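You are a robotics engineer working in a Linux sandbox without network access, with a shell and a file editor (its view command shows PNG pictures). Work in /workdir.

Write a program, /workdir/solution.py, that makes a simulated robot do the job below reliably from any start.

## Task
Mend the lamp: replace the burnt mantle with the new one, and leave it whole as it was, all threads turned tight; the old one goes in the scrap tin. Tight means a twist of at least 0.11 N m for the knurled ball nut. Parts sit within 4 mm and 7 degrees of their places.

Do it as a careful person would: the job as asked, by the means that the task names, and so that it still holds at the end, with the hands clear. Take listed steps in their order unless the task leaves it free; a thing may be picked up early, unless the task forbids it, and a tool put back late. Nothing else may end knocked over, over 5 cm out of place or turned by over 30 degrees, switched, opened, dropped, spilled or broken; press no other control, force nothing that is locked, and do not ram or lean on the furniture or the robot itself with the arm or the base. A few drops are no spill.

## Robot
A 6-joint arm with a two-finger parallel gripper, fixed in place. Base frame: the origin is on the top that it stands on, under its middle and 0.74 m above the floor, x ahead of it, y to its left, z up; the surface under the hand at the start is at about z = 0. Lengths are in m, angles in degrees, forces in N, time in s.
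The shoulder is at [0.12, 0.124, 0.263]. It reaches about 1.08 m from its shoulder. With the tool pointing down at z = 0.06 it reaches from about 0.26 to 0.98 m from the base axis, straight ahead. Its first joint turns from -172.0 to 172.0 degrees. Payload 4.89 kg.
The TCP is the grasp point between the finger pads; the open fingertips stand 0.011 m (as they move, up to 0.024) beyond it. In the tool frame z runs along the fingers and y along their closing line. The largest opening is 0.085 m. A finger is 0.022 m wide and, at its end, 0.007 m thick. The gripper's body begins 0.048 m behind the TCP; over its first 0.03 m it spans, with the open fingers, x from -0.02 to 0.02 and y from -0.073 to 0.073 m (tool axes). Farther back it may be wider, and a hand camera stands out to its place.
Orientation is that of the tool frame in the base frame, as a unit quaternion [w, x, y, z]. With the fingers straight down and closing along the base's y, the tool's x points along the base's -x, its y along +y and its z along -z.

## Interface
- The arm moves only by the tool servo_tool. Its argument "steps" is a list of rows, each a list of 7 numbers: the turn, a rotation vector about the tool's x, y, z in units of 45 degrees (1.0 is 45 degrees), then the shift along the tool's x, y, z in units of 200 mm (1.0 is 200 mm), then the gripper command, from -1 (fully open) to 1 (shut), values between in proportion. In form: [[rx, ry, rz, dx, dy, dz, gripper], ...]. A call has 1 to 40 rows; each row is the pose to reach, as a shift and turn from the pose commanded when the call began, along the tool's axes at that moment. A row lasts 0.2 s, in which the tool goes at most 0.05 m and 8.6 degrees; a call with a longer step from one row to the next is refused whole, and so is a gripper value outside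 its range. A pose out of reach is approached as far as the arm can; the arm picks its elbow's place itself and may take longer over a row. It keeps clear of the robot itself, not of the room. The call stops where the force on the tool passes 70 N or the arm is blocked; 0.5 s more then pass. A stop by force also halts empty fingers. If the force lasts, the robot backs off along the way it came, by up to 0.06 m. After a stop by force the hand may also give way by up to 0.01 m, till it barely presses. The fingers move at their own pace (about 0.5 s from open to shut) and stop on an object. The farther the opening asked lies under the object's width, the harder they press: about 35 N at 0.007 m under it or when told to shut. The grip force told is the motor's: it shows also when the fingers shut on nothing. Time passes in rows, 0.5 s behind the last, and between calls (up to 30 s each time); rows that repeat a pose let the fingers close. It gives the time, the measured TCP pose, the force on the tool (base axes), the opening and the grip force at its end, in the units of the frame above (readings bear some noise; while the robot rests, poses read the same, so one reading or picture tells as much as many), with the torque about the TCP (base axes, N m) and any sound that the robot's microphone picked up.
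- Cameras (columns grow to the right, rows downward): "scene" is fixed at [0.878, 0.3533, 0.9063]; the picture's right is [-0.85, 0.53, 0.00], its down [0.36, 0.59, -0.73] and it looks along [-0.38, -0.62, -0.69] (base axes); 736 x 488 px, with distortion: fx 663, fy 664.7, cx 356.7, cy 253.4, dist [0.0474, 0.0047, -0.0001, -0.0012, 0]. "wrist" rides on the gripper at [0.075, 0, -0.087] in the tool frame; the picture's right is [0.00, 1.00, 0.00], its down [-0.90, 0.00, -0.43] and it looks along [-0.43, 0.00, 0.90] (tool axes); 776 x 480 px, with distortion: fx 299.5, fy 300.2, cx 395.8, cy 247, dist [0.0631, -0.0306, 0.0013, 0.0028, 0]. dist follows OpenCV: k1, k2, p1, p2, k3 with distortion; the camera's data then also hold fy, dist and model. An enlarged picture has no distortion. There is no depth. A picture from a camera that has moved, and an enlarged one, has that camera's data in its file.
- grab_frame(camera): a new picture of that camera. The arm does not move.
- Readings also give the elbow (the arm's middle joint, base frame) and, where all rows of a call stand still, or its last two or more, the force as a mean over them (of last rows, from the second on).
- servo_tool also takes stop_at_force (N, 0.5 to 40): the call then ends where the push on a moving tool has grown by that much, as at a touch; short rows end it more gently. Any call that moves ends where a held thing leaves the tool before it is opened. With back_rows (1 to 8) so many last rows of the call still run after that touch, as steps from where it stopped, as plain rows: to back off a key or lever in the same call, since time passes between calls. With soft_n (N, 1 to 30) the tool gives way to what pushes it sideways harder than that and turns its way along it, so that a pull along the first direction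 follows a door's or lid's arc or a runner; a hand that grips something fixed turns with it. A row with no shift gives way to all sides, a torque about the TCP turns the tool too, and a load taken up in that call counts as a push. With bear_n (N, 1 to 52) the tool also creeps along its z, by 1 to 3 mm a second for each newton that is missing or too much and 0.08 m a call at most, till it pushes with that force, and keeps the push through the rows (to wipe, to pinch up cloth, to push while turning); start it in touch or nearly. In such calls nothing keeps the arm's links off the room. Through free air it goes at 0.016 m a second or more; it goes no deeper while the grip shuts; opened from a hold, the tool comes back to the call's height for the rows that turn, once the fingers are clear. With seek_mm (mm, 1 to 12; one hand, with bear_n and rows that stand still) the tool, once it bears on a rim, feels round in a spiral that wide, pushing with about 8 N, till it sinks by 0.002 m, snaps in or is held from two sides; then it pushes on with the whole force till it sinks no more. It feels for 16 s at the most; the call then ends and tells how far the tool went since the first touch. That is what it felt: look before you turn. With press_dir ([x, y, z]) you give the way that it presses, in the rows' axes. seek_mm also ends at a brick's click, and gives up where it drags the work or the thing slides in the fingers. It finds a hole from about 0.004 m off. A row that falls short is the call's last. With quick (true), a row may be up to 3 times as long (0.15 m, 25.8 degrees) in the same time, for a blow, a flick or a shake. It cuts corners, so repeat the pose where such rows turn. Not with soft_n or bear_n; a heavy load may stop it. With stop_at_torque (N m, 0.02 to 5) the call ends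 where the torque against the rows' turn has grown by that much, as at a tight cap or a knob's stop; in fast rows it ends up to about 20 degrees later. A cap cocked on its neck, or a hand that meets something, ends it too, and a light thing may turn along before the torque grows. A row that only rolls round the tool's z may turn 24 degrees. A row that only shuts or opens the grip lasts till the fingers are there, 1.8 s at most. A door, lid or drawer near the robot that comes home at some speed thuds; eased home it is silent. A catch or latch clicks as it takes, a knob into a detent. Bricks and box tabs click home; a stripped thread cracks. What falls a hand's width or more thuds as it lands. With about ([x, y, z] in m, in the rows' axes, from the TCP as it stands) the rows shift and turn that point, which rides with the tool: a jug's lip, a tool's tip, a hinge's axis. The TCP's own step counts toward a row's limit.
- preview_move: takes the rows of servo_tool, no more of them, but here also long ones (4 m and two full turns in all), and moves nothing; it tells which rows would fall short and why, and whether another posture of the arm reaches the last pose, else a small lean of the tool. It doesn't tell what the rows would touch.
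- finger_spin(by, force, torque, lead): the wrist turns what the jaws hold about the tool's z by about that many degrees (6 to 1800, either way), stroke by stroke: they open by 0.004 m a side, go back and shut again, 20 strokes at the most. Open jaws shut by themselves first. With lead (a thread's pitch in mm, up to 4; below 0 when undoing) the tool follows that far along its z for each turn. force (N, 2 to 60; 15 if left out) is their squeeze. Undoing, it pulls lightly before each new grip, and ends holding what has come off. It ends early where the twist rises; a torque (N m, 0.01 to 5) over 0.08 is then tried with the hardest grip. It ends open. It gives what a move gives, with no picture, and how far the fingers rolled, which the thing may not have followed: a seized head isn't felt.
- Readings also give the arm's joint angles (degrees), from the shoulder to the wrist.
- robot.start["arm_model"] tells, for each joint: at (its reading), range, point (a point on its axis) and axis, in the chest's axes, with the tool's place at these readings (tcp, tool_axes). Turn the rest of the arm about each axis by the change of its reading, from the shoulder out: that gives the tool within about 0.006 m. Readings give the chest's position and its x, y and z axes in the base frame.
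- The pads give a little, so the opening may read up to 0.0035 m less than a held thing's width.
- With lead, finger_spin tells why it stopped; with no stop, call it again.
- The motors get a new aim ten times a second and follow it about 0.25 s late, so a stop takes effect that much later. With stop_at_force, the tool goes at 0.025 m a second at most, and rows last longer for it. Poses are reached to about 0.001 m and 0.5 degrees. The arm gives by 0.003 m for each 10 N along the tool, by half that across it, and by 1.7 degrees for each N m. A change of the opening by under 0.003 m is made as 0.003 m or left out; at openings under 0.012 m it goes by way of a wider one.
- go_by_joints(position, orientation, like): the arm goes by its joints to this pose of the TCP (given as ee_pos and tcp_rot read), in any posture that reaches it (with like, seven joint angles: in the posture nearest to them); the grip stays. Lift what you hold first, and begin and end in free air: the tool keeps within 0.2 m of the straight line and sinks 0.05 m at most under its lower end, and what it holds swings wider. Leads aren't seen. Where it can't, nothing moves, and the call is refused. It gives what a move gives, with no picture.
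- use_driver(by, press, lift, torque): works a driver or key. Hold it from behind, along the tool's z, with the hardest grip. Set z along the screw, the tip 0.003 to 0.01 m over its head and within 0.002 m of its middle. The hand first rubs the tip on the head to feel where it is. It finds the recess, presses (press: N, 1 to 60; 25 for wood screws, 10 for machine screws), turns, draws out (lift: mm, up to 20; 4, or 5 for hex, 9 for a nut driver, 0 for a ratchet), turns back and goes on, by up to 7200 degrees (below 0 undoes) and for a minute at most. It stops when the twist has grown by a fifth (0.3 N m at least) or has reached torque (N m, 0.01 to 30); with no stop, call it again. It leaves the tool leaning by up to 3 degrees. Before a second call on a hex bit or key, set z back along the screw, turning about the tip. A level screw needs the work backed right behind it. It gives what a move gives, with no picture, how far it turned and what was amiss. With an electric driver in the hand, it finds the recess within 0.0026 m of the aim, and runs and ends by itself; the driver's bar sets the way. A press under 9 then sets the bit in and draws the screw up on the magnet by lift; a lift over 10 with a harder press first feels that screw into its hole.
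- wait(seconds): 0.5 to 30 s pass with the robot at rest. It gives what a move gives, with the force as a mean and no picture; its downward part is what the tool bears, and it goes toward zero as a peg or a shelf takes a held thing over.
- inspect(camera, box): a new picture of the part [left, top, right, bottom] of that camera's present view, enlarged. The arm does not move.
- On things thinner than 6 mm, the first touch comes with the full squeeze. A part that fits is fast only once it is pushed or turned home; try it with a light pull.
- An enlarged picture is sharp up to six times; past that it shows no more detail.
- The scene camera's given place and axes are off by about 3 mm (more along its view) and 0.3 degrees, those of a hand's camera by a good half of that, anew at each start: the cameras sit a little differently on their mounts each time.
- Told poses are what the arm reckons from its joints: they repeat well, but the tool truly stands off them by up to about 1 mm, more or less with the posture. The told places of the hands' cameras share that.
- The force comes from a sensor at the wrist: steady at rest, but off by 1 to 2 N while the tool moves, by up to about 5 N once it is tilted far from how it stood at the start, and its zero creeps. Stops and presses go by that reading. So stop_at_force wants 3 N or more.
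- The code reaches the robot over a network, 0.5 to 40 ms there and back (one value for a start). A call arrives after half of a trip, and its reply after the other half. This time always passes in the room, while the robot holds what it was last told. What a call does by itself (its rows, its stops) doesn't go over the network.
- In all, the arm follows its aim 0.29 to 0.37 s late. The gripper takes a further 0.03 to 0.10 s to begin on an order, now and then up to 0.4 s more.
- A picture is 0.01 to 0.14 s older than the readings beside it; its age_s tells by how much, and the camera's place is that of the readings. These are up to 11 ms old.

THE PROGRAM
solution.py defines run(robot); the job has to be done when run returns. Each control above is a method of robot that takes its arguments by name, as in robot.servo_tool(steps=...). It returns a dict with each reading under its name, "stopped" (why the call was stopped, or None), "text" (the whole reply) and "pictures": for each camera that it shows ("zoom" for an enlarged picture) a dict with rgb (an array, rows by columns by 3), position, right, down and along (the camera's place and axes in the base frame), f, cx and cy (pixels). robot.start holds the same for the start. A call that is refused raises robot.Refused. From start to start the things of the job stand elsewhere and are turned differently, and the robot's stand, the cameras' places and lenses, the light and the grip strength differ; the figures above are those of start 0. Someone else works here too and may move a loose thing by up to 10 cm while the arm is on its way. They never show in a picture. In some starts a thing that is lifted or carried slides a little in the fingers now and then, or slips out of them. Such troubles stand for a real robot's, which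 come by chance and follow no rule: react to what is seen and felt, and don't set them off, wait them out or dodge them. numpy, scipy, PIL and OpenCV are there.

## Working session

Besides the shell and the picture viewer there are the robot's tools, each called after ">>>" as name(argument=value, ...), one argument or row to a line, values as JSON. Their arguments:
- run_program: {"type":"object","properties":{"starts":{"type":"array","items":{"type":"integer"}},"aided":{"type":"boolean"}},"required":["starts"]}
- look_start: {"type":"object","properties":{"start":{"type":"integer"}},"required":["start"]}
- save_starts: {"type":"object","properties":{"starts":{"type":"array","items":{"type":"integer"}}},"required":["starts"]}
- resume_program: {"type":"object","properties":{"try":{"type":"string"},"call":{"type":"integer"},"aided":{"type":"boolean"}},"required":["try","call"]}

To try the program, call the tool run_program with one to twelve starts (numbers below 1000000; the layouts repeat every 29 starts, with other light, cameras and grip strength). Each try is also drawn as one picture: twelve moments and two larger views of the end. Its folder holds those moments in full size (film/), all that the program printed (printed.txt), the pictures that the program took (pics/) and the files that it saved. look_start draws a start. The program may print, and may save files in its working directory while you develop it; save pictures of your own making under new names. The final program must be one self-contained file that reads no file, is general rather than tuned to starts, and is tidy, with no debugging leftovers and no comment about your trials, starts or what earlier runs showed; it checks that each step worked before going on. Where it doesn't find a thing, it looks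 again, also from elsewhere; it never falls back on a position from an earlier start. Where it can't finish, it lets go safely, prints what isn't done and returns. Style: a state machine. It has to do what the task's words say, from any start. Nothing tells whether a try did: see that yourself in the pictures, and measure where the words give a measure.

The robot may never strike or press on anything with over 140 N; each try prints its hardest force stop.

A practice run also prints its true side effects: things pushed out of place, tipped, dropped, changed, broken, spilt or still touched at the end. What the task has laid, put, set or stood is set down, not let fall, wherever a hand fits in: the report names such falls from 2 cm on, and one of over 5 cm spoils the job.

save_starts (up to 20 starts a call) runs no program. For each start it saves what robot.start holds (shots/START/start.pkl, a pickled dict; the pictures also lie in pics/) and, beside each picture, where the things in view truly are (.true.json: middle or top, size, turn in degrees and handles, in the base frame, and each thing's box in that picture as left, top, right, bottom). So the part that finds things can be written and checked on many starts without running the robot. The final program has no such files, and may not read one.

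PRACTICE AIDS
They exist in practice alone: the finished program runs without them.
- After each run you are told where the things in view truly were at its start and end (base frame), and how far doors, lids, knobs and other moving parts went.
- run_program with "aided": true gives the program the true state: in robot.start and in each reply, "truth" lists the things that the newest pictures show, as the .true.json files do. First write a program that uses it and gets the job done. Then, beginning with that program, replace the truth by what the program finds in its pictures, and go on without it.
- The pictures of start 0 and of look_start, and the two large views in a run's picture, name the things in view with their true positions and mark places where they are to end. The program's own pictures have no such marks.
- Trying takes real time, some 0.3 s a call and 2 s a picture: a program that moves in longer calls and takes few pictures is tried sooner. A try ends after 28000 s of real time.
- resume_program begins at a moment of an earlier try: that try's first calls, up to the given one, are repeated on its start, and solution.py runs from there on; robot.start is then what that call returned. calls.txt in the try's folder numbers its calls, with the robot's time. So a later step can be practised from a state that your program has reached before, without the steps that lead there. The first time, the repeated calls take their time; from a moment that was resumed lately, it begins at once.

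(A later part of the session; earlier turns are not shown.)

>>> run_program(
  starts=[0,1,5,12,4,14,21,22],
  aided=true,
)

```text
start 0: the program ran to its end; ended at 862 s after 477 calls; force stops 0; side effects: none; picture: runs/012_start0/film.png
truly, at the start (base frame, m): camp lamp base middle [0.568, -0.301, 0.118], turned -167.0 degrees; white mantle middle [0.592, -0.295, 0.139], turned -167.0 degrees; new mantle middle [0.458, -0.194, 0.023], turned 85.0 degrees; glass globe middle [0.568, -0.301, 0.143], turned -167.0 degrees; lamp hood middle [0.568, -0.301, 0.198], turned -167.0 degrees; rain cover middle [0.568, -0.301, 0.222], turned -167.0 degrees; knurled ball nut middle [0.568, -0.301, 0.242], turned -167.0 degrees; mantle scrap top [0.769, -0.292, 0.004], turned -180.0 degrees
truly, at the end (base frame, m): camp lamp base middle [0.569, -0.301, 0.118], turned -168.0 degrees; white mantle middle [0.592, -0.296, 0.139], turned -168.0 degrees; glass globe middle [0.57, -0.3, 0.143], turned -171.0 degrees; lamp hood middle [0.57, -0.301, 0.198], turned -167.0 degrees; rain cover middle [0.57, -0.301, 0.222], turned -167.0 degrees; knurled ball nut middle [0.569, -0.301, 0.242], turned 84.0 degrees; burnt mantle middle [0.766, -0.291, 0.027], turned -54.0 degrees; mantle scrap top [0.769, -0.292, 0.004], turned -180.0 degrees; scrap tin middle [0.769, -0.292, 0.011], turned -180.0 degrees
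The ball nut is set aside.
The rain cover is set aside.
The hood is set aside.
The globe is set aside.
The burnt mantle is put in the scrap tin.
SEAT, new mantle: the bare peg is not to be seen
The new mantle is fitted to the lamp.
The globe is fitted to the lamp.
The hood is fitted to the lamp.
The rain cover is fitted to the lamp.
The ball nut is fitted to the lamp.
The lamp is mended and the burnt mantle is in the scrap tin.

start 1: the program ran to its end; ended at 732 s after 356 calls; force stops 0; side effects: none; picture: runs/012_start1/film.png
truly, at the start (base frame, m): camp lamp base middle [0.505, -0.371, 0.118], turned -180.0 degrees; white mantle middle [0.529, -0.371, 0.139], turned -180.0 degrees; new mantle middle [0.2, -0.255, 0.023], turned -68.0 degrees; glass globe middle [0.505, -0.371, 0.143], turned -180.0 degrees; lamp hood middle [0.505, -0.371, 0.198], turned -180.0 degrees; rain cover middle [0.505, -0.371, 0.222], turned -180.0 degrees; knurled ball nut middle [0.505, -0.371, 0.242], turned -180.0 degrees; burnt mantle middle [0.481, -0.371, 0.139], turned -180.0 degrees; mantle scrap top [0.687, -0.192, 0.004], turned -60.0 degrees
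truly, at the end (base frame, m): camp lamp base middle [0.505, -0.371, 0.118], turned -180.0 degrees; white mantle middle [0.529, -0.371, 0.139], turned -180.0 degrees; new mantle middle [0.48, -0.371, 0.139], turned 81.0 degrees; glass globe middle [0.504, -0.37, 0.143], turned 178.0 degrees; lamp hood middle [0.268, -0.028, 0.017], turned -177.0 degrees; rain cover middle [0.505, -0.11, 0.008], turned -179.0 degrees; knurled ball nut middle [0.385, -0.21, 0.011], turned -89.0 degrees; burnt mantle middle [0.689, -0.194, 0.027], turned 150.0 degrees; mantle scrap top [0.687, -0.192, 0.004], turned -60.0 degrees
The ball nut is set aside.
The rain cover is set aside.
The hood is set aside.
The globe is set aside.
The burnt mantle is put in the scrap tin.
SEAT, new mantle: the bare peg is not to be seen
The new mantle is fitted to the lamp.
The globe is fitted to the lamp.
PICK, hood: the jaws did not close on the hood
LOCATE, hood: the arm has no room to get at it
LOCATE, hood: the arm has no room to get at it
LOCATE, hood: the arm has no room to get at it
LOCATE, hood: the arm has no room to get at it
LOCATE, hood: the arm has no room to get at it
LOCATE, hood: the arm has no room to get at it
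LOCATE, hood: the arm has no room to get at it
LOCATE, hood: the arm has no room to get at it
LOCATE, hood: the arm has no room to get at it
LOCATE, hood: the arm has no room to get at it
LOCATE, hood: the arm has no room to get at it
LOCATE, hood: the arm has no room to get at it
LOCATE, hood: the arm has no room to get at it
Not done: the hood is not fitted to the lamp.
Not done: the rain cover is not fitted to the lamp.
Not done: the ball nut is not fitted to the lamp.

start 5: the program ran to its end; ended at 601 s after 315 calls; force stops 0; side effects: none; picture: runs/012_start5/film.png
truly, at the start (base frame, m): camp lamp base middle [0.583, -0.388, 0.118], turned 145.0 degrees; white mantle middle [0.603, -0.402, 0.139], turned 145.0 degrees; new mantle middle [0.351, -0.433, 0.023], turned -125.0 degrees; glass globe middle [0.583, -0.388, 0.143], turned 145.0 degrees; lamp hood middle [0.583, -0.388, 0.198], turned 145.0 degrees; rain cover middle [0.583, -0.388, 0.222], turned 145.0 degrees; knurled ball nut middle [0.583, -0.388, 0.242], turned 145.0 degrees; burnt mantle middle [0.563, -0.375, 0.139], turned 145.0 degrees; camp lamp leaflet middle [0.068, -0.597, 0.133], turned -168.0 degrees
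truly, at the end (base frame, m): camp lamp base middle [0.583, -0.388, 0.118], turned 145.0 degrees; white mantle middle [0.603, -0.402, 0.139], turned 145.0 degrees; new mantle middle [0.564, -0.375, 0.139], turned -46.0 degrees; glass globe middle [0.583, -0.387, 0.143], turned 140.0 degrees; lamp hood middle [0.746, -0.185, 0.017], turned 119.0 degrees; rain cover middle [0.584, -0.168, 0.008], turned 116.0 degrees; knurled ball nut middle [0.444, -0.248, 0.011], turned -154.0 degrees; burnt mantle middle [0.774, -0.351, 0.027], turned -5.0 degrees; mantle scrap top [0.775, -0.352, 0.004], turned -151.0 degrees; scrap tin middle [0.775, -0.352, 0.011], turned -151.0 degrees
The ball nut is set aside.
The rain cover is set aside.
The hood is set aside.
The globe is set aside.
The burnt mantle is put in the scrap tin.
The new mantle is fitted to the lamp.
The globe is fitted to the lamp.
PICK, hood: the jaws did not close on the hood
SEAT, hood: the lamp is nowhere to be seen
SEAT, hood: it left the fingers
LOCATE, hood: the arm has no room to get at it
LOCATE, hood: the arm has no room to get at it
LOCATE, hood: the arm has no room to get at it
LOCATE, hood: the arm has no room to get at it
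LOCATE, hood: the arm has no room to get at it
LOCATE, hood: the arm has no room to get at it
LOCATE, hood: the arm has no room to get at it
LOCATE, hood: the arm has no room to get at it
LOCATE, hood: the arm has no room to get at it
Not done: the hood is not fitted to the lamp.
Not done: the rain cover is not fitted to the lamp.
Not done: the ball nut is not fitted to the lamp.

start 12: the program ran to its end; ended at 894 s after 454 calls; force stops 0; side effects: none; picture: runs/012_start12/film.png
truly, at the start (base frame, m): camp lamp base middle [0.606, -0.188, 0.118], turned -149.0 degrees; white mantle middle [0.626, -0.175, 0.139], turned -149.0 degrees; new mantle middle [0.611, -0.309, 0.023], turned 7.0 degrees; glass globe middle [0.606, -0.188, 0.143], turned -149.0 degrees; lamp hood middle [0.606, -0.188, 0.198], turned -149.0 degrees; rain cover middle [0.606, -0.188, 0.222], turned -149.0 degrees; knurled ball nut middle [0.606, -0.188, 0.242], turned -149.0 degrees; mantle scrap top [0.796, -0.407, 0.004], turned 161.0 degrees
truly, at the end (base frame, m): camp lamp base middle [0.606, -0.188, 0.118], turned -149.0 degrees; white mantle middle [0.626, -0.175, 0.139], turned -149.0 degrees; new mantle middle [0.585, -0.201, 0.139], turned -6.0 degrees; glass globe middle [0.606, -0.186, 0.143], turned -148.0 degrees; lamp hood middle [0.346, -0.007, 0.017], turned -93.0 degrees; rain cover middle [0.405, -0.267, 0.008], turned -90.0 degrees; knurled ball nut middle [0.426, -0.108, 0.011], turned -65.0 degrees; burnt mantle middle [0.793, -0.409, 0.027], turned 47.0 degrees; mantle scrap top [0.796, -0.407, 0.004], turned 161.0 degrees
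The ball nut is set aside.
The rain cover is set aside.
The hood is set aside.
The globe is set aside.
The burnt mantle is put in the scrap tin.
The new mantle is fitted to the lamp.
The globe is fitted to the lamp.
SEAT, hood: the lamp is nowhere to be seen
SEAT, hood: something is in the hand's way
SEAT, hood: something is in the hand's way
SEAT, hood: something is in the hand's way
SEAT, hood: something is in the hand's way
SEAT, hood: something is in the hand's way
Not done: the hood is not fitted to the lamp.
Not done: the rain cover is not fitted to the lamp.
Not done: the ball nut is not fitted to the lamp.

start 4: the program ran to its end; ended at 1158 s after 623 calls; force stops 0; side effects: none; picture: runs/012_start4/film.png
truly, at the start (base frame, m): camp lamp base middle [0.717, -0.411, 0.118], turned 121.0 degrees; white mantle middle [0.729, -0.432, 0.139], turned 121.0 degrees; new mantle middle [0.443, -0.298, 0.023], turned 68.0 degrees; glass globe middle [0.717, -0.411, 0.143], turned 121.0 degrees; lamp hood middle [0.717, -0.411, 0.198], turned 121.0 degrees; rain cover middle [0.717, -0.411, 0.222], turned 121.0 degrees; knurled ball nut middle [0.717, -0.411, 0.242], turned 121.0 degrees; burnt mantle middle [0.704, -0.391, 0.139], turned 121.0 degrees; mantle scrap top [0.629, -0.157, 0.004], turned 132.0 degrees; camp lamp leaflet middle [0.207, -0.489, 0.133], turned -178.0 degrees
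truly, at the end (base frame, m): camp lamp base middle [0.717, -0.411, 0.118], turned 121.0 degrees; white mantle middle [0.729, -0.431, 0.139], turned 114.0 degrees; new mantle middle [0.705, -0.391, 0.139], turned 65.0 degrees; glass globe middle [0.717, -0.411, 0.143], turned 81.0 degrees; lamp hood middle [0.477, -0.271, 0.017], turned 108.0 degrees; rain cover middle [0.837, -0.132, 0.008], turned 119.0 degrees; knurled ball nut middle [0.437, -0.15, 0.011], turned -118.0 degrees; burnt mantle middle [0.629, -0.161, 0.027], turned 92.0 degrees; mantle scrap top [0.629, -0.157, 0.004], turned 132.0 degrees
The ball nut is set aside.
The rain cover is set aside.
The hood is set aside.
PARK, globe: the arm fell short of its aim
PARK, globe: the arm fell short of its aim
The globe is set aside.
The burnt mantle is put in the scrap tin.
The new mantle is fitted to the lamp.
SEAT, globe: it does not go down to its seat
The globe is fitted to the lamp.
SEAT, hood: the lamp is nowhere to be seen
SEAT, hood: the lamp is nowhere to be seen
SEAT, hood: the lamp is nowhere to be seen
SEAT, hood: it left the fingers
SEAT, hood: the lamp is nowhere to be seen
SEAT, hood: the lamp is nowhere to be seen
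Not done: the hood is not fitted to the lamp.
Not done: the rain cover is not fitted to the lamp.
Not done: the ball nut is not fitted to the lamp.

start 14: the program ran to its end; ended at 798 s after 437 calls; force stops 0; side effects: none; picture: runs/012_start14/film.png
truly, at the start (base frame, m): camp lamp base middle [0.567, -0.184, 0.118], turned -73.0 degrees; white mantle middle [0.56, -0.161, 0.139], turned -73.0 degrees; new mantle middle [0.543, -0.559, 0.023], turned 3.0 degrees; glass globe middle [0.567, -0.184, 0.143], turned -73.0 degrees; lamp hood middle [0.567, -0.184, 0.198], turned -73.0 degrees; rain cover middle [0.567, -0.184, 0.222], turned -73.0 degrees; knurled ball nut middle [0.567, -0.184, 0.242], turned -73.0 degrees; burnt mantle middle [0.574, -0.207, 0.139], turned -73.0 degrees; mantle scrap top [0.418, -0.254, 0.004], turned -51.0 degrees
truly, at the end (base frame, m): camp lamp base middle [0.567, -0.184, 0.118], turned -73.0 degrees; white mantle middle [0.561, -0.162, 0.139], turned -73.0 degrees; new mantle middle [0.574, -0.208, 0.139], turned 64.0 degrees; glass globe middle [0.567, -0.185, 0.143], turned -75.0 degrees; lamp hood middle [0.568, -0.185, 0.198], turned -75.0 degrees; rain cover middle [0.568, -0.185, 0.222], turned -74.0 degrees; knurled ball nut middle [0.567, -0.184, 0.242], turned -178.0 degrees; burnt mantle middle [0.418, -0.251, 0.027], turned -132.0 degrees; mantle scrap top [0.418, -0.254, 0.004], turned -51.0 degrees; scrap tin middle [0.418, -0.254, 0.011], turned -51.0 degrees
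The ball nut is set aside.
The rain cover is set aside.
The hood is set aside.
The globe is set aside.
The burnt mantle is put in the scrap tin.
The new mantle is fitted to the lamp.
SEAT, globe: the arm was stopped: stopped in row 8: the arm was blocked; the commanded pose is now the measured one
SEAT, globe: the arm was stopped: stopped in row 10: the arm was blocked; the commanded pose is now the measured one
SEAT, globe: the arm was stopped: stopped in row 10: the arm was blocked; the commanded pose is now the measured one
The globe is fitted to the lamp.
The hood is fitted to the lamp.
The rain cover is fitted to the lamp.
The ball nut is fitted to the lamp.
The lamp is mended and the burnt mantle is in the scrap tin.

start 21: the program ran to its end; ended at 1239 s after 720 calls; force stops 0; side effects: none; picture: runs/012_start21/film.png
truly, at the start (base frame, m): camp lamp base middle [0.334, 0.719, 0.118], turned -100.0 degrees; white mantle middle [0.338, 0.743, 0.139], turned -100.0 degrees; new mantle middle [0.222, 0.53, 0.023], turned -46.0 degrees; glass globe middle [0.334, 0.719, 0.143], turned -100.0 degrees; lamp hood middle [0.334, 0.719, 0.198], turned -100.0 degrees; rain cover middle [0.334, 0.719, 0.222], turned -100.0 degrees; knurled ball nut middle [0.334, 0.719, 0.242], turned -100.0 degrees; burnt mantle middle [0.33, 0.696, 0.139], turned -100.0 degrees; mantle scrap top [0.105, 0.747, 0.004], turned -71.0 degrees
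truly, at the end (base frame, m): camp lamp base middle [0.334, 0.719, 0.118], turned -100.0 degrees; white mantle middle [0.339, 0.743, 0.139], turned -100.0 degrees; new mantle middle [0.33, 0.696, 0.139], turned -57.0 degrees; glass globe middle [0.334, 0.72, 0.143], turned -103.0 degrees; lamp hood middle [0.335, 0.72, 0.198], turned -117.0 degrees; rain cover middle [0.334, 0.719, 0.222], turned -104.0 degrees; knurled ball nut middle [0.334, 0.719, 0.242], turned -123.0 degrees; burnt mantle middle [0.104, 0.752, 0.027], turned -100.0 degrees; mantle scrap top [0.105, 0.747, 0.004], turned -71.0 degrees
The ball nut is set aside.
The rain cover is set aside.
The hood is set aside.
The globe is set aside.
LOCATE, burnt mantle: it is nowhere to be seen
The burnt mantle is put in the scrap tin.
SEAT, new mantle: the bare peg is not to be seen
SEAT, new mantle: the bare peg is not to be seen
SEAT, new mantle: the bare peg is not to be seen
The new mantle is fitted to the lamp.
SEAT, globe: the arm fell short of its aim
PICK, globe: something is in the hand's way
The globe is fitted to the lamp.
SEAT, hood: something is in the hand's way
SEAT, hood: something is in the hand's way
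The hood is fitted to the lamp.
The rain cover is fitted to the lamp.
The ball nut is fitted to the lamp.
The lamp is mended and the burnt mantle is in the scrap tin.

start 22: the program ran to its end; ended at 437 s after 542 calls; force stops 0; side effects: none; picture: runs/012_start22/film.png
truly, at the start (base frame, m): camp lamp base middle [0.648, -0.224, 0.118], turned -117.0 degrees; white mantle middle [0.659, -0.203, 0.139], turned -117.0 degrees; new mantle middle [0.444, -0.263, 0.023], turned -30.0 degrees; glass globe middle [0.648, -0.224, 0.143], turned -117.0 degrees; lamp hood middle [0.648, -0.224, 0.198], turned -117.0 degrees; rain cover middle [0.648, -0.224, 0.222], turned -117.0 degrees; knurled ball nut middle [0.648, -0.224, 0.242], turned -117.0 degrees; burnt mantle middle [0.637, -0.245, 0.139], turned -117.0 degrees; mantle scrap top [0.894, -0.277, 0.004], turned -154.0 degrees
truly, at the end (base frame, m): camp lamp base middle [0.648, -0.224, 0.118], turned -117.0 degrees; white mantle middle [0.659, -0.203, 0.139], turned -117.0 degrees; new mantle middle [0.637, -0.245, 0.139], turned -59.0 degrees; glass globe middle [0.647, -0.224, 0.143], turned -118.0 degrees; lamp hood middle [0.288, -0.165, 0.017], turned -118.0 degrees; rain cover middle [0.488, -0.085, 0.008], turned -148.0 degrees; knurled ball nut middle [0.627, -0.004, 0.011], turned 3.0 degrees; burnt mantle middle [0.897, -0.275, 0.027], turned -132.0 degrees; mantle scrap top [0.894, -0.277, 0.004], turned -154.0 degrees; scrap tin middle [0.894, -0.277, 0.011], turned -154.0 degrees
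The ball nut is set aside.
The rain cover is set aside.
The hood is set aside.
The globe is set aside.
The burnt mantle is put in the scrap tin.
The new mantle is fitted to the lamp.
The globe is fitted to the lamp.
LOCATE, hood: the arm has no room to get at it
LOCATE, hood: the arm has no room to get at it
LOCATE, hood: the arm has no room to get at it
LOCATE, hood: the arm has no room to get at it
LOCATE, hood: the arm has no room to get at it
LOCATE, hood: the arm has no room to get at it
LOCATE, hood: the arm has no room to get at it
LOCATE, hood: the arm has no room to get at it
LOCATE, hood: the arm has no room to get at it
LOCATE, hood: the arm has no room to get at it
LOCATE, hood: the arm has no room to get at it
LOCATE, hood: the arm has no room to get at it
LOCATE, hood: the arm has no room to get at it
LOCATE, hood: the arm has no room to get at it
LOCATE, hood: the arm has no room to get at it
Not done: the hood is not fitted to the lamp.
Not done: the rain cover is not fitted to the lamp.
Not done: the ball nut is not fitted to the lamp.
```

```bash
cd /workdir; cat > sh.sh <<'E'
#!/bin/bash
# sh.sh run 'start regex' nlines [width]
awk -v p="$2" -v n="$3" '$0~p&&!s{s=1} s&&k++<n' runs/$1/log.txt | sed 's/the force on the tool changed by as much as was asked.*/TOUCH/; s/; the commanded pose.*//; s/stop_at_//; s/{.camera.: .wrist.,\?//; s/out of reach, approached as far as the arm can/OOR/' | cut -c1-${4:-200}
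E
chmod +x sh.sh; ./sh.sh 012_start0 '== seat new' 12; echo ...; ./sh.sh 012_start0 '== locate globe call [23]' 215
```

```text
== seat new mantle call 162 t 342.5 wall 520
 stance new mantle 14 wanted 0 room 0.070
   #164 t 344.5 n 6  [570.2, -300.6, 318.9] j6 -61.4 F [0.3, -0.2, -0.4] Tz 0.04 w 0.0221 19.9
   #165 t 345.6 n 2  [570.1, -300.5, 319.0] j6 -61.3 F [0.1, 0.0, -0.4] Tz 0.04 w 0.0221 20.4
  #166 inspect  'box': [113, 25, 677, 374]} wall 528
  match new mantle [(0.96, 1.0), (0.95, 1.0)]
 hold new mantle True off nominal [-0.1, 0.0, -0.7] lean [-1.4, 0.0] centre [569.5, -300.6, 306.8] ('T', [0.57, -0.3, 0.307], 123.0, 0, [0.285, 0.33])
  match lamp [(0.48, 0.0), (0.44, 0.0), (0.39, 0.0), (0.4, 0.0)]
  match lamp [(0.98, 1.0), (0.5, 0.75), (0.57, 1.0), (0.53, 1.0)]
 lamp True [568.4, -301.3, 0.0] ('T', [0.568, -0.301, 0.118], -167.0, 0, [0.0, 0.236])
  match peg [(0.88, 0.88)]
 peg True [-23.3, -5.8, 0.0] -166.0 deg
...
== locate globe call 277 t 539.3 wall 836
 stance globe 29 wanted 14 room 0.070
   #279 t 542.1 n 8  [758.5, -74.0, 307.9] j6 -45.7 F [-0.6, -0.1, 0.0] Tz 0.02 w 0.0363 0.0
   #280 t 543.2 n 2  [760.1, -75.6, 309.9] j6 -45.9 F [-0.5, -0.1, -0.7] Tz 0.02 w 0.0363 0.0
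  #281 inspect  'box': [247, 63, 547, 249]} wall 844
  match globe [(0.98, 1.0), (0.44, 1.0), (0.45, 1.0), (0.43, 1.0)]
 on table globe [748.2, -82.0, 0.0] ('T', [0.748, -0.082, 0.045], -169.0, 0, [0.0, 0.09])
== pick globe call 281 t 543.2 wall 844
 stance globe 29 wanted 29 room 0.070
   #283 t 544.7 n 2  [760.1, -75.6, 309.9] j6 -45.9 F [-0.5, 0.3, -0.5] Tz 0.01 w 0.0205 0.1
   #284 t 546.6 n 6  [729.7, -36.5, 310.7] j6 -31.1 F [-2.8, 0.3, 0.0] Tz 0.09 w 0.0205 0.0
   #285 t 556.2 n 16 {'force': 6} [728.6, -35.6, 91.5] j6 -31.3 F [-2.3, 0.4, 1.0] Tz 0.08 w 0.0205 0.0
   #286 t 557.3 n 2  [728.9, -37.1, 92.2] j6 -31.4 F [-2.4, 0.6, 0.4] Tz 0.09 w 0.0205 0.1
   #287 t 558.6 n 2  [728.9, -36.9, 92.1] j6 -31.1 F [-2.6, 1.1, 0.2] Tz 0.1 w 0.0059 33.8
   #288 t 560.3 n 5 {'force': 8} [728.8, -36.9, 101.6] j6 -31.0 F [-2.6, 0.4, -1.6] Tz 0.07 w 0.0059 34.1
   #289 t 563.2 n 11  [729.3, -36.0, 377.5] j6 -31.0 F [-2.5, 0.6, -1.6] Tz 0.07 w 0.0059 33.3
== seat globe call 289 t 563.2 wall 864
 stance globe 29 wanted 29 room 0.070
   #291 t 564.9 n 5  [754.4, -157.4, 376.9] j6 -38.9 F [-2.3, 1.2, -1.2] Tz 0.14 w 0.0059 34.3
   #292 t 566.0 n 2  [754.8, -158.1, 377.2] j6 -39.5 F [-2.8, 1.0, -1.3] Tz 0.12 w 0.0059 34.0
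  #293 inspect  'box': [0, 34, 698, 466]} wall 875
  match globe [(0.96, 1.0), (0.96, 1.0)]
 hold globe True off nominal [-1.4, 0.1, 1.4] lean [0.1, 0.7] centre [773.3, -203.3, 331.6] ('T', [0.773, -0.203, 0.331], -169.0, 1, [0.285, 0.377])
  match lamp [(0.42, 0.0), (0.43, 0.0), (0.44, 0.0), (0.39, 0.0)]
  match lamp [(0.65, 1.0), (0.72, 1.0), (0.62, 1.0), (0.62, 1.0)]
 lamp True [568.8, -300.2, 0.0] ('T', [0.568, -0.301, 0.118], -167.0, 0, [0.0, 0.236])
 stance globe 29 wanted 29 room 0.070
   #295 t 568.6 n 7  [549.8, -255.0, 375.2] j6 -53.5 F [-2.1, 0.4, -1.2] Tz 0.07 w 0.0059 34.1
   #296 t 576.2 n 13 {'force': 6} [550.3, -254.6, 206.4] j6 -53.1 F [-2.6, 0.6, -0.5] Tz 0.11 w 0.0059 34.4
   #297 t 577.2 n 2  [550.1, -254.6, 206.7] j6 -52.8 F [-2.8, 0.5, -0.8] Tz 0.11 w 0.0059 34.0
   #298 t 578.3 n 2  [550.0, -254.5, 202.0] j6 -53.3 F [-2.4, 0.0, -0.8] Tz 0.07 w 0.0059 33.9
   #299 t 579.2 n 1  [549.9, -254.5, 202.0] j6 -53.3 F [-2.5, 0.4, -0.6] Tz 0.09 w 0.0059 33.7
   #300 t 580.1 n 1  [549.9, -254.5, 202.0] j6 -53.3 F [-2.5, 0.3, -0.9] Tz 0.08 w 0.0059 33.7
   #301 t 582.7 n 13 {'force': 4} [550.7, -254.5, 190.2] j6 -53.3 F [-2.5, 0.6, 1.3] Tz 0.1 w 0.0059 33.8 stopped in row 10: TOUCH
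   #302 t 584.0 n 2  [550.7, -254.5, 190.1] j6 -53.3 F [-2.6, 0.5, 0.9] Tz 0.1 w 0.0201 0.0
   #303 t 585.7 n 5  [550.6, -254.4, 310.3] j6 -53.3 F [-2.5, 0.6, 0.0] Tz 0.08 w 0.0201 0.1
== locate globe call 303 t 585.7 wall 904
   #304 t 587.6 n 6  [593.0, -286.3, 310.3] j6 -70.5 F [-0.5, 0.4, -0.3] Tz 0.01 w 0.0201 0.1
   #305 t 588.7 n 2  [592.6, -287.2, 309.5] j6 -70.6 F [-0.3, 0.8, 0.0] Tz 0.02 w 0.0201 0.0
  #306 inspect  'box': [222, 47, 570, 262]} wall 912
  match lamp [(0.4, 0.0), (0.41, 0.0), (0.37, 0.0), (0.34, 0.0)]
  match lamp [(0.97, 1.0), (0.45, 1.0), (0.51, 1.0), (0.4, 1.0)]
 lamp True [568.8, -300.2, 0.0] ('T', [0.568, -0.301, 0.118], -167.0, 0, [0.0, 0.236])
  match globe [(0.93, 1.0), (0.94, 1.0), (0.93, 1.0), (0.59, 1.0)]
 on lamp globe [569.2, -299.9, 98.5] ('T', [0.569, -0.3, 0.143], -170.0, 0, [0.098, 0.188])
== next_order globe call 306 t 588.7 wall 912
== locate hood call 306 t 588.7 wall 912
 stance hood 30 wanted 30 room 0.070
   #308 t 591.8 n 10  [384.8, -20.4, 308.3] j6 -57.8 F [0.3, -0.3, 0.0] Tz 0.01 w 0.0201 0.0
   #309 t 600.7 n 15 {'force': 6} [386.0, -19.7, 108.2] j6 -57.0 F [-0.3, 0.2, 0.4] Tz 0.03 w 0.0201 0.0
   #310 t 601.8 n 2  [386.1, -19.9, 107.2] j6 -57.4 F [0.0, 0.3, 0.3] Tz 0.03 w 0.0201 0.0
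  #311 inspect  'box': [46, 0, 744, 432]} wall 929
  match hood [(1.0, 1.0), (0.42, 1.0), (0.36, 0.88), (0.38, 0.88)]
 on table hood [348.6, -41.3, 0.0] ('T', [0.348, -0.041, 0.017], -166.0, 0, [0.0, 0.033])
== pick hood call 311 t 601.8 wall 929
 stance hood 29 wanted 29 room 0.070
   #313 t 603.5 n 2  [386.0, -19.9, 107.2] j6 -57.4 F [-0.1, 0.3, 0.3] Tz 0.02 w 0.07 0.1
   #314 t 604.8 n 3  [348.9, -40.7, 107.7] j6 -64.7 F [0.1, 0.2, -0.2] Tz 0.0 w 0.07 0.1
   #315 t 608.4 n 6 {'force': 6} [348.7, -40.9, 40.4] j6 -64.8 F [-0.4, -0.1, 0.6] Tz 0.03 w 0.07 0.1
   #316 t 609.5 n 2  [348.1, -42.1, 40.5] j6 -65.0 F [-0.3, 0.0, 0.6] Tz 0.02 w 0.07 0.1
   #317 t 611.0 n 2  [348.1, -42.2, 40.5] j6 -65.0 F [-1.7, 0.2, 8.6] Tz -0.02 w 0.0541 35.5
   #318 t 612.6 n 5 {'force': 8} [348.4, -42.4, 50.6] j6 -65.0 F [-0.1, 0.0, -1.6] Tz -0.01 w 0.0541 34.5
   #319 t 615.5 n 11  [348.5, -43.2, 324.8] j6 -65.6 F [-0.2, 0.1, -1.7] Tz 0.0 w 0.0541 34.4
== seat hood call 319 t 615.5 wall 942
 stance hood 29 wanted 29 room 0.070
   #321 t 618.5 n 11  [659.7, -249.4, 325.2] j6 -63.8 F [-0.6, 0.4, -0.9] Tz 0.02 w 0.0541 34.8
   #322 t 619.6 n 2  [659.5, -249.1, 325.4] j6 -63.8 F [-0.5, 0.5, -1.2] Tz 0.03 w 0.0541 34.7
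  #323 inspect  'box': [46, 0, 745, 432]} wall 951
 hold hood True off nominal [0.6, 0.0, -0.0] lean [0.0, 0.0] centre [660.0, -248.8, 301.4] ('T', [0.66, -0.249, 0.301], -166.0, 0, [0.285, 0.318])
  match lamp [(0.5, 0.0), (0.59, 0.0), (0.51, 0.0), (0.59, 0.0)]
  match lamp [(0.52, 1.0), (0.54, 1.0), (0.6, 1.0), (0.54, 1.0)]
 lamp False [568.8, -300.2, 0.0] ('T', [0.568, -0.301, 0.118], -167.0, 0, [0.0, 0.236])
   #324 t 621.8 n 6  [623.6, -195.8, 460.1] j6 -94.1 F [0.1, 0.1, -1.8] Tz 0.0 w 0.0541 34.4
   #325 t 622.8 n 2  [623.7, -195.9, 460.0] j6 -94.1 F [0.4, -0.1, -1.8] Tz 0.01 w 0.0541 35.0
  #326 grab_frame } wall 960
 hold hood True off nominal [0.4, -0.2, -0.0] lean [0.1, 0.2] centre [624.0, -195.5, 436.0] ('T', [0.624, -0.195, 0.436], -134.0, 0, [0.42, 0.453])
  match lamp [(0.47, 0.0), (0.51, 0.0), (0.55, 0.0), (0.44, 0.0)]
  match lamp [(0.67, 1.0), (0.61, 1.0), (0.57, 1.0), (0.83, 1.0)]
 lamp True [569.7, -301.5, 0.0] ('T', [0.568, -0.301, 0.118], -167.0, 0, [0.0, 0.236])
 stance hood 29 wanted 29 room 0.070
   #328 t 625.3 n 6  [660.4, -249.9, 325.1] j6 -64.2 F [-0.4, 0.6, -1.1] Tz 0.01 w 0.0541 34.7
   #329 t 626.4 n 2  [660.4, -249.6, 326.0] j6 -64.3 F [-0.4, 0.4, -1.0] Tz 0.01 w 0.0541 34.8
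  #330 inspect  'box': [46, 0, 745, 432]} wall 968
 hold hood True off nominal [0.7, 0.1, -0.0] lean [-0.3, -0.1] centre [660.9, -249.2, 302.0] ('T', [0.661, -0.249, 0.302], -166.0, 0, [0.285, 0.319])
  match lamp [(0.51, 0.0), (0.51, 0.0), (0.47, 0.0), (0.49, 0.0)]
  match lamp [(0.51, 1.0), (0.58, 1.0), (0.57, 1.0), (0.96, 1.0)]
 lamp True [568.9, -301.4, 0.0] ('T', [0.568, -0.301, 0.118], -167.0, 0, [0.0, 0.236])
 stance hood 29 wanted 29 room 0.070
   #332 t 628.2 n 4  [567.9, -302.3, 325.3] j6 -73.0 F [0.6, 0.4, -1.4] Tz 0.0 w 0.0541 34.6
   #333 t 631.8 n 6 {'force': 6} [568.7, -301.5, 259.0] j6 -73.1 F [-1.8, 0.0, -0.8] Tz 0.03 w 0.0541 34.4
   #334 t 632.9 n 2  [568.7, -301.7, 258.3] j6 -73.1 F [-0.8, -0.1, -0.7] Tz 0.02 w 0.0541 34.4
   #335 t 634.0 n 2  [568.6, -301.6, 253.5] j6 -73.4 F [-0.2, 0.0, -0.6] Tz 0.03 w 0.0541 34.7
   #336 t 634.8 n 1  [568.6, -301.6, 253.5] j6 -73.4 F [-0.3, 0.0, -0.9] Tz 0.02 w 0.0541 34.5
   #337 t 635.7 n 1  [568.6, -301.6, 253.5] j6 -73.4 F [-0.2, -0.2, -0.9] Tz 0.03 w 0.0541 34.8
   #338 t 641.1 n 25 {'force': 4} [568.3, -301.5, 221.3] j6 -73.5 F [-0.1, 0.3, 0.9] Tz 0.02 w 0.0541 34.7 stopped in row 24: TOUCH
   #339 t 642.4 n 2  [568.3, -301.5, 221.2] j6 -73.5 F [-0.1, 0.2, 0.2] Tz 0.01 w 0.07 0.1
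   #340 t 643.9 n 4  [568.2, -301.6, 310.4] j6 -73.4 F [-0.3, -0.1, -0.7] Tz 0.0 w 0.07 0.0
== locate hood call 340 t 643.9 wall 996
   #341 t 645.0 n 2  [601.3, -283.3, 309.6] j6 -70.0 F [-0.7, -0.3, -0.2] Tz 0.01 w 0.07 0.0
   #342 t 646.0 n 2  [601.2, -283.3, 310.5] j6 -70.0 F [-0.7, -0.2, -0.5] Tz 0.01 w 0.07 0.2
  #343 inspect  'box': [183, 14, 609, 278]} wall 1001
  match lamp [(1.0, 1.0), (0.26, 1.0), (0.28, 1.0), (0.34, 1.0)]
 lamp True [568.9, -301.4, 0.0] ('T', [0.568, -0.301, 0.118], -167.0, 0, [0.0, 0.236])
  match hood [(1.0, 1.0), (0.42, 0.88), (0.45, 0.88), (0.37, 0.75)]
 on lamp hood [569.1, -301.5, 180.7] ('T', [0.569, -0.301, 0.198], -166.0, 0, [0.181, 0.214])
== next_order hood call 343 t 646.0 wall 1001
== locate rain cover call 343 t 646.0 wall 1001
 stance rain cover 30 wanted 30 room 0.070
   #345 t 648.5 n 7  [605.5, -59.3, 310.0] j6 -50.0 F [-0.1, -0.2, -0.3] Tz 0.01 w 0.07 0.0
   #346 t 658.0 n 16 {'force': 6} [606.6, -58.7, 91.4] j6 -50.0 F [-0.1, 0.2, 0.4] Tz 0.01 w 0.07 0.0
   #347 t 659.1 n 2  [606.6, -58.7, 91.5] j6 -50.0 F [0.0, 0.2, 0.5] Tz 0.02 w 0.07 0.0
  #348 inspect  'box': [141, 0, 647, 313]} wall 1016
  match rain cover [(0.95, 1.0), (0.38, 1.0), (0.37, 1.0), (0.38, 1.0)]
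 on table rain cover [569.0, -81.2, 0.0] ('T', [0.569, -0.081, 0.008], -166.0, 0, [0.0, 0.017])
== pick rain cover call 348 t 659.1 wall 1016
 stance rain cover 30 wanted 30 room 0.070
   #350 t 660.6 n 2  [606.6, -58.7, 91.4] j6 -50.0 F [0.0, 0.3, 0.4] Tz 0.01 w 0.0399 0.0
   #351 t 661.9 n 3  [569.1, -81.5, 91.9] j6 -53.9 F [0.1, 0.4, -0.2] Tz 0.01 w 0.0399 0.1
   #352 t 665.2 n 5 {'force': 6} [569.1, -81.8, 31.6] j6 -53.9 F [-0.2, 0.2, 0.2] Tz 0.01 w 0.0399 0.0
   #353 t 666.3 n 2  [569.1, -80.4, 32.7] j6 -53.8 F [-0.2, 0.3, -0.2] Tz 0.01 w 0.0399 0.0
   #354 t 667.5 n 2  [569.1, -80.4, 32.7] j6 -53.8 F [-0.2, 0.3, 0.0] Tz 0.01 w 0.0241 34.1
   #355 t 669.2 n 5 {'force': 8} [568.8, -80.4, 42.7] j6 -53.8 F [-0.1, 0.3, -0.9] Tz 0.0 w 0.0241 34.9
   #356 t 672.1 n 11  [569.7, -81.1, 317.9] j6 -53.8 F [-0.1, 0.2, -0.9] Tz 0.02 w 0.0241 34.8
== seat rain cover call 356 t 672.1 wall 1032
 stance rain cover 30 wanted 30 room 0.070
   #358 t 674.2 n 6  [630.6, -267.0, 316.6] j6 -67.1 F [-0.4, 0.6, -0.8] Tz 0.03 w 0.0241 34.4
   #359 t 675.3 n 2  [629.9, -266.4, 318.5] j6 -67.1 F [-0.6, 0.2, -0.9] Tz 0.02 w 0.0241 34.5
  #360 inspect  'box': [59, 0, 732, 415]} wall 1041
 hold rain cover True off nominal [-0.6, -0.1, -0.2] lean [-0.0, 0.2] centre [629.4, -266.8, 294.1] ('T', [0.63, -0.266, 0.294], -166.0, 0, [0.286, 0.302])
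  match lamp [(1.0, 1.0), (0.33, 1.0), (0.31, 1.0), (0.39, 1.0)]
 lamp True [568.9, -301.4, 0.0] ('T', [0.568, -0.301, 0.118], -167.0, 0, [0.0, 0.236])
 stance rain cover 30 wanted 30 room 0.070
   #362 t 676.9 n 3  [569.4, -300.8, 317.5] j6 -73.4 F [0.5, 0.3, -1.0] Tz 0.02 w 0.0241 34.9
   #363 t 679.3 n 4 {'force': 6} [569.4, -300.9, 279.1] j6 -73.4 F [-0.3, 0.2, -0.1] Tz 0.03 w 0.0241 34.5
   #364 t 680.4 n 2  [569.4, -300.9, 278.8] j6 -73.3 F [-0.3, 0.2, -0.3] Tz 0.02 w 0.0241 35.0
   #365 t 681.5 n 2  [568.9, -301.8, 273.5] j6 -73.5 F [-0.3, 0.2, -0.3] Tz 0.03 w 0.0241 34.7
   #366 t 682.4 n 1  [568.9, -301.8, 273.5] j6 -73.5 F [-0.2, 0.2, 0.1] Tz 0.04 w 0.0241 34.8
   #367 t 683.2 n 1  [568.9, -301.8, 273.5] j6 -73.5 F [-0.3, 0.1, -0.4] Tz 0.04 w 0.0241 34.5
   #368 t 687.8 n 22 {'force': 4} [569.5, -300.8, 246.7] j6 -73.4 F [-1.0, 0.0, 0.6] Tz 0.03 w 0.0241 34.8 stopped in row 20: TOUCH
   #369 t 689.1 n 2  [569.4, -300.8, 246.6] j6 -73.4 F [-0.4, -0.1, -0.1] Tz 0.02 w 0.0399 0.1
   #370 t 690.6 n 4  [569.5, -300.7, 310.1] j6 -73.4 F [-0.2, 0.2, -0.5] Tz -0.01 w 0.0399 0.1
== locate rain cover call 370 t 690.6 wall 1059
   #371 t 691.7 n 2  [601.1, -283.4, 310.1] j6 -70.1 F [-0.9, -0.2, 0.1] Tz 0.02 w 0.0399 0.0
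   #372 t 692.8 n 2  [600.9, -283.3, 310.0] j6 -70.2 F [-0.6, -0.1, -0.1] Tz 0.0 w 0.0399 0.2
  #373 inspect  'box': [182, 13, 609, 277]} wall 1065
  match lamp [(0.99, 0.88), (0.29, 0.75), (0.23, 0.88), (0.28, 0.88)]
 lamp True [568.9, -301.4, 0.0] ('T', [0.568, -0.301, 0.118], -167.0, 0, [0.0, 0.236])
  match rain cover [(0.98, 1.0), (0.98, 1.0), (0.43, 1.0), (0.4, 0.88)]
 on lamp rain cover [569.0, -301.3, 214.2] ('T', [0.569, -0.301, 0.222], -166.0, 0, [0.214, 0.231])
== next_order rain cover call 373 t 692.8 wall 1066
== locate ball nut call 373 t 692.8 wall 1066
 stance ball nut 30 wanted 30 room 0.070
   #375 t 695.0 n 6  [406.7, -258.4, 310.3] j6 -84.5 F [0.4, -0.2, -0.2] Tz 0.01 w 0.0399 0.0
   #376 t 704.4 n 16 {'force': 6} [406.1, -260.5, 96.7] j6 -84.7 F [-0.4, -0.1, 0.3] Tz 0.03 w 0.0396 0.1
   #377 t 705.5 n 2  [406.5, -259.6, 95.6] j6 -84.6 F [0.0, -0.3, 0.4] Tz 0.02 w 0.0396 0.1
  #378 inspect  'box': [236, 58, 555, 255]} wall 1080
  match ball nut [(0.88, 1.0)]
 on table ball nut [368.2, -281.9, 0.0] ('T', [0.368, -0.281, 0.011], -108.0, 0, [0.0, 0.021])
== pick ball nut call 378 t 705.5 wall 1080
 stance ball nut 30 wanted 30 room 0.070
   #380 t 706.8 n 2  [406.4, -259.5, 95.6] j6 -84.7 F [-0.2, -0.1, 0.0] Tz 0.02 w 0.0356 0.1
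   #381 t 708.1 n 3  [368.0, -281.3, 96.4] j6 -90.9 F [0.1, 0.3, -0.4] Tz 0.01 w 0.0356 0.0
   #382 t 711.7 n 6 {'force': 6} [368.3, -281.5, 25.8] j6 -90.8 F [-0.4, 0.3, 0.4] Tz 0.02 w 0.0356 0.0
   #383 t 712.8 n 2  [367.8, -282.4, 26.7] j6 -91.0 F [-0.3, 0.4, -0.1] Tz 0.02 w 0.036 0.0
   #384 t 714.1 n 2  [367.8, -282.4, 26.5] j6 -91.0 F [-0.5, 0.1, -0.1] Tz 0.02 w 0.0228 35.0
   #385 t 715.8 n 5 {'force': 8} [367.7, -282.3, 37.3] j6 -91.0 F [0.0, 0.1, -1.2] Tz 0.01 w 0.0228 34.6
   #386 t 718.7 n 11  [367.0, -280.9, 311.3] j6 -91.1 F [0.0, -0.1, -1.1] Tz 0.0 w 0.0228 35.0
== seat ball nut call 386 t 718.7 wall 1095
   #387 t 721.7 n 12  [549.1, -260.0, 310.6] j6 -158.0 F [-0.8, -0.2, -0.8] Tz 0.02 w 0.0228 34.6
   #388 t 722.8 n 2  [547.8, -260.3, 311.4] j6 -158.3 F [-0.1, -0.1, -1.0] Tz 0.02 w 0.0228 34.5
  #389 inspect  'box': [110, 0, 679, 351]} wall 1103
 hold ball nut True off nominal [0.5, -0.0, -0.1] lean [-0.2, 0.3] centre [547.6, -259.9, 295.5] ('T', [0.547, -0.259, 0.295], -22.0, 1, [0.285, 0.306])
  match lamp [(1.0, 1.0), (0.36, 1.0), (0.3, 1.0), (0.38, 1.0)]
 lamp True [568.9, -301.4, 0.0] ('T', [0.568, -0.301, 0.118], -167.0, 0, [0.0, 0.236])
   #390 t 724.3 n 3  [568.8, -302.1, 311.7] j6 -160.5 F [-0.4, 0.4, -0.8] Tz 0.01 w 0.0228 34.6
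   #391 t 726.8 n 4 {'force': 6} [569.3, -301.6, 272.9] j6 -159.7 F [-0.1, -0.1, -0.4] Tz 0.01 w 0.0228 34.3
   #392 t 727.8 n 2  [569.2, -301.7, 272.7] j6 -159.9 F [-0.1, 0.1, -0.2] Tz 0.02 w 0.0228 34.9
   #393 t 728.9 n 2  [569.1, -301.6, 267.2] j6 -160.4 F [0.1, 0.0, -0.5] Tz 0.02 w 0.0228 35.3
   #394 t 729.8 n 1  [569.1, -301.6, 267.3] j6 -160.4 F [0.2, 0.4, -0.5] Tz 0.03 w 0.0228 34.8
   #395 t 730.7 n 1  [569.0, -301.6, 267.3] j6 -160.4 F [0.0, 0.0, -0.5] Tz 0.02 w 0.0228 34.9
   #396 t 733.0 n 16 {'force': 4} [568.8, -301.9, 262.3] j6 -160.2 F [-0.2, -0.4, 0.3] Tz 0.03 w 0.0228 34.8 stopped in row 9: TOUCH
== screw ball nut call 396 t 733.0 wall 1117
   #397 t 741.7 n 36 {'torque': 0.07} [569.5, -301.4, 261.6] j6 159.6 F [1.6, 2.9, -0.4] Tz 0.04 w 0.0228 35.1
   #398 t 743.4 n 10 {'force': 3} [569.5, -301.3, 261.6] j6 159.7 F [-0.1, 0.7, -0.9] Tz 0.02 w 0.0228 35.3 stopped in row 6: TOUCH
   #399 t 744.7 n 2  [569.5, -301.3, 261.5] j6 159.7 F [-0.2, 0.3, -0.6] Tz 0.0 w 0.0363 0.1
   #400 t 748.2 n 14  [569.1, -301.8, 261.2] j6 -159.9 F [-0.3, -0.2, -0.8] Tz 0.0 w 0.0363 0.0
   #401 t 749.2 n 2  [569.0, -301.8, 262.1] j6 -160.1 F [-0.5, -0.2, -0.3] Tz 0.0 w 0.0363 0.0
   #402 t 750.5 n 2  [568.9, -301.9, 262.2] j6 -160.1 F [-0.9, -0.6, 0.1] Tz 0.01 w 0.0224 35.1
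   #403 t 756.8 n 18 {'torque': 0.07} [569.4, -301.4, 261.4] j6 160.5 F [2.0, -1.5, 1.8] Tz 0.03 w 0.0224 34.9
   #404 t 758.1 n 2  [568.9, -301.3, 261.0] j6 160.0 F [-0.1, -0.1, -0.1] Tz 0.01 w 0.0363 0.0
   #405 t 761.6 n 14  [568.9, -301.1, 260.6] j6 -160.1 F [-0.1, -0.1, -0.2] Tz 0.0 w 0.0363 0.2
   #406 t 762.6 n 2  [568.9, -301.1, 260.6] j6 -159.9 F [-0.1, -0.2, -0.3] Tz 0.0 w 0.0363 0.1
   #407 t 763.9 n 2  [568.7, -301.2, 260.7] j6 -159.9 F [-1.2, -0.7, 0.1] Tz 0.02 w 0.0228 34.6
   #408 t 768.6 n 18 {'torque': 0.07} [568.6, -300.9, 259.8] j6 160.2 F [-0.3, 0.1, -0.2] Tz 0.04 w 0.0228 35.4
   #409 t 769.9 n 2  [568.6, -300.9, 259.8] j6 160.2 F [-0.3, 0.2, -0.3] Tz 0.02 w 0.0356 0.0
   #410 t 773.4 n 14  [568.7, -300.9, 259.5] j6 -160.2 F [-0.2, -0.3, -0.3] Tz 0.01 w 0.0356 0.0
   #411 t 774.4 n 2  [569.2, -302.3, 259.6] j6 -159.9 F [-0.2, 0.0, -0.3] Tz 0.02 w 0.0356 0.1
   #412 t 775.7 n 2  [569.3, -302.4, 259.7] j6 -159.9 F [0.0, -0.2, 0.4] Tz 0.0 w 0.0228 34.8
   #413 t 782.5 n 18 {'torque': 0.07} [569.5, -301.6, 258.9] j6 160.3 F [3.4, 0.5, -0.3] Tz 0.03 w 0.0228 34.9
   #414 t 783.8 n 2  [569.0, -302.4, 258.9] j6 160.2 F [-0.2, 0.0, -0.4] Tz 0.01 w 0.036 0.0
   #415 t 787.3 n 14  [568.9, -302.3, 259.2] j6 -160.4 F [-0.2, 0.0, 0.1] Tz 0.0 w 0.036 0.0
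   #416 t 788.3 n 2  [568.7, -301.1, 258.3] j6 -160.2 F [0.1, -0.1, 0.0] Tz 0.01 w 0.036 0.1
   #417 t 789.6 n 2  [568.9, -301.0, 258.6] j6 -159.6 F [-0.5, -0.2, -0.2] Tz -0.01 w 0.0228 34.9
   #418 t 801.5 n 36 {'torque': 0.07} [568.9, -301.0, 257.5] j6 160.2 F [-0.1, 0.1, -0.4] Tz 0.04 w 0.0228 35.5
   #419 t 802.8 n 2  [568.9, -301.0, 257.5] j6 160.2 F [0.0, 0.4, -0.5] Tz 0.02 w 0.036 0.0
   #420 t 806.3 n 14  [569.0, -301.1, 257.3] j6 -160.1 F [-0.3, -0.2, 0.0] Tz 0.02 w 0.036 0.1
   #421 t 807.3 n 2  [569.1, -300.7, 258.2] j6 -159.8 F [-0.1, -0.1, -0.1] Tz 0.02 w 0.036 0.0
   #422 t 808.6 n 2  [569.1, -300.8, 258.3] j6 -159.9 F [-0.2, -0.2, 0.1] Tz 0.02 w 0.0228 35.1
   #423 t 811.1 n 36 {'torque': 0.07} [569.1, -300.9, 258.1] j6 -87.4 F [-0.1, 0.1, -0.1] Tz -0.1 w 0.0228 34.9 stopped in row 10: the torque grew by the amount asked
   #424 t 812.4 n 2  [569.1, -300.9, 258.1] j6 -88.1 F [-0.1, -0.1, -0.3] Tz 0.0 w 0.0356 0.0
   #425 t 813.9 n 4  [569.0, -301.0, 258.0] j6 0.2 F [-0.6, -0.1, -0.3] Tz 0.01 w 0.0356 0.0
   #426 t 815.0 n 2  [569.0, -301.0, 257.9] j6 -0.1 F [-0.3, 0.1, -0.4] Tz 0.0 w 0.0356 0.0
   #427 t 816.2 n 2  [569.1, -300.9, 258.0] j6 -0.2 F [0.1, 0.7, -0.1] Tz 0.03 w 0.0224 34.6
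   #428 t 817.1 n 1  [569.1, -300.9, 258.0] j6 -0.2 F [0.3, 0.7, 0.1] Tz 0.07 w 0.0224 35.2
   #429 t 818.0 n 1  [569.1, -300.9, 258.0] j6 -0.2 F [0.2, 0.8, 0.1] Tz 0.07 w 0.0224 34.9
```

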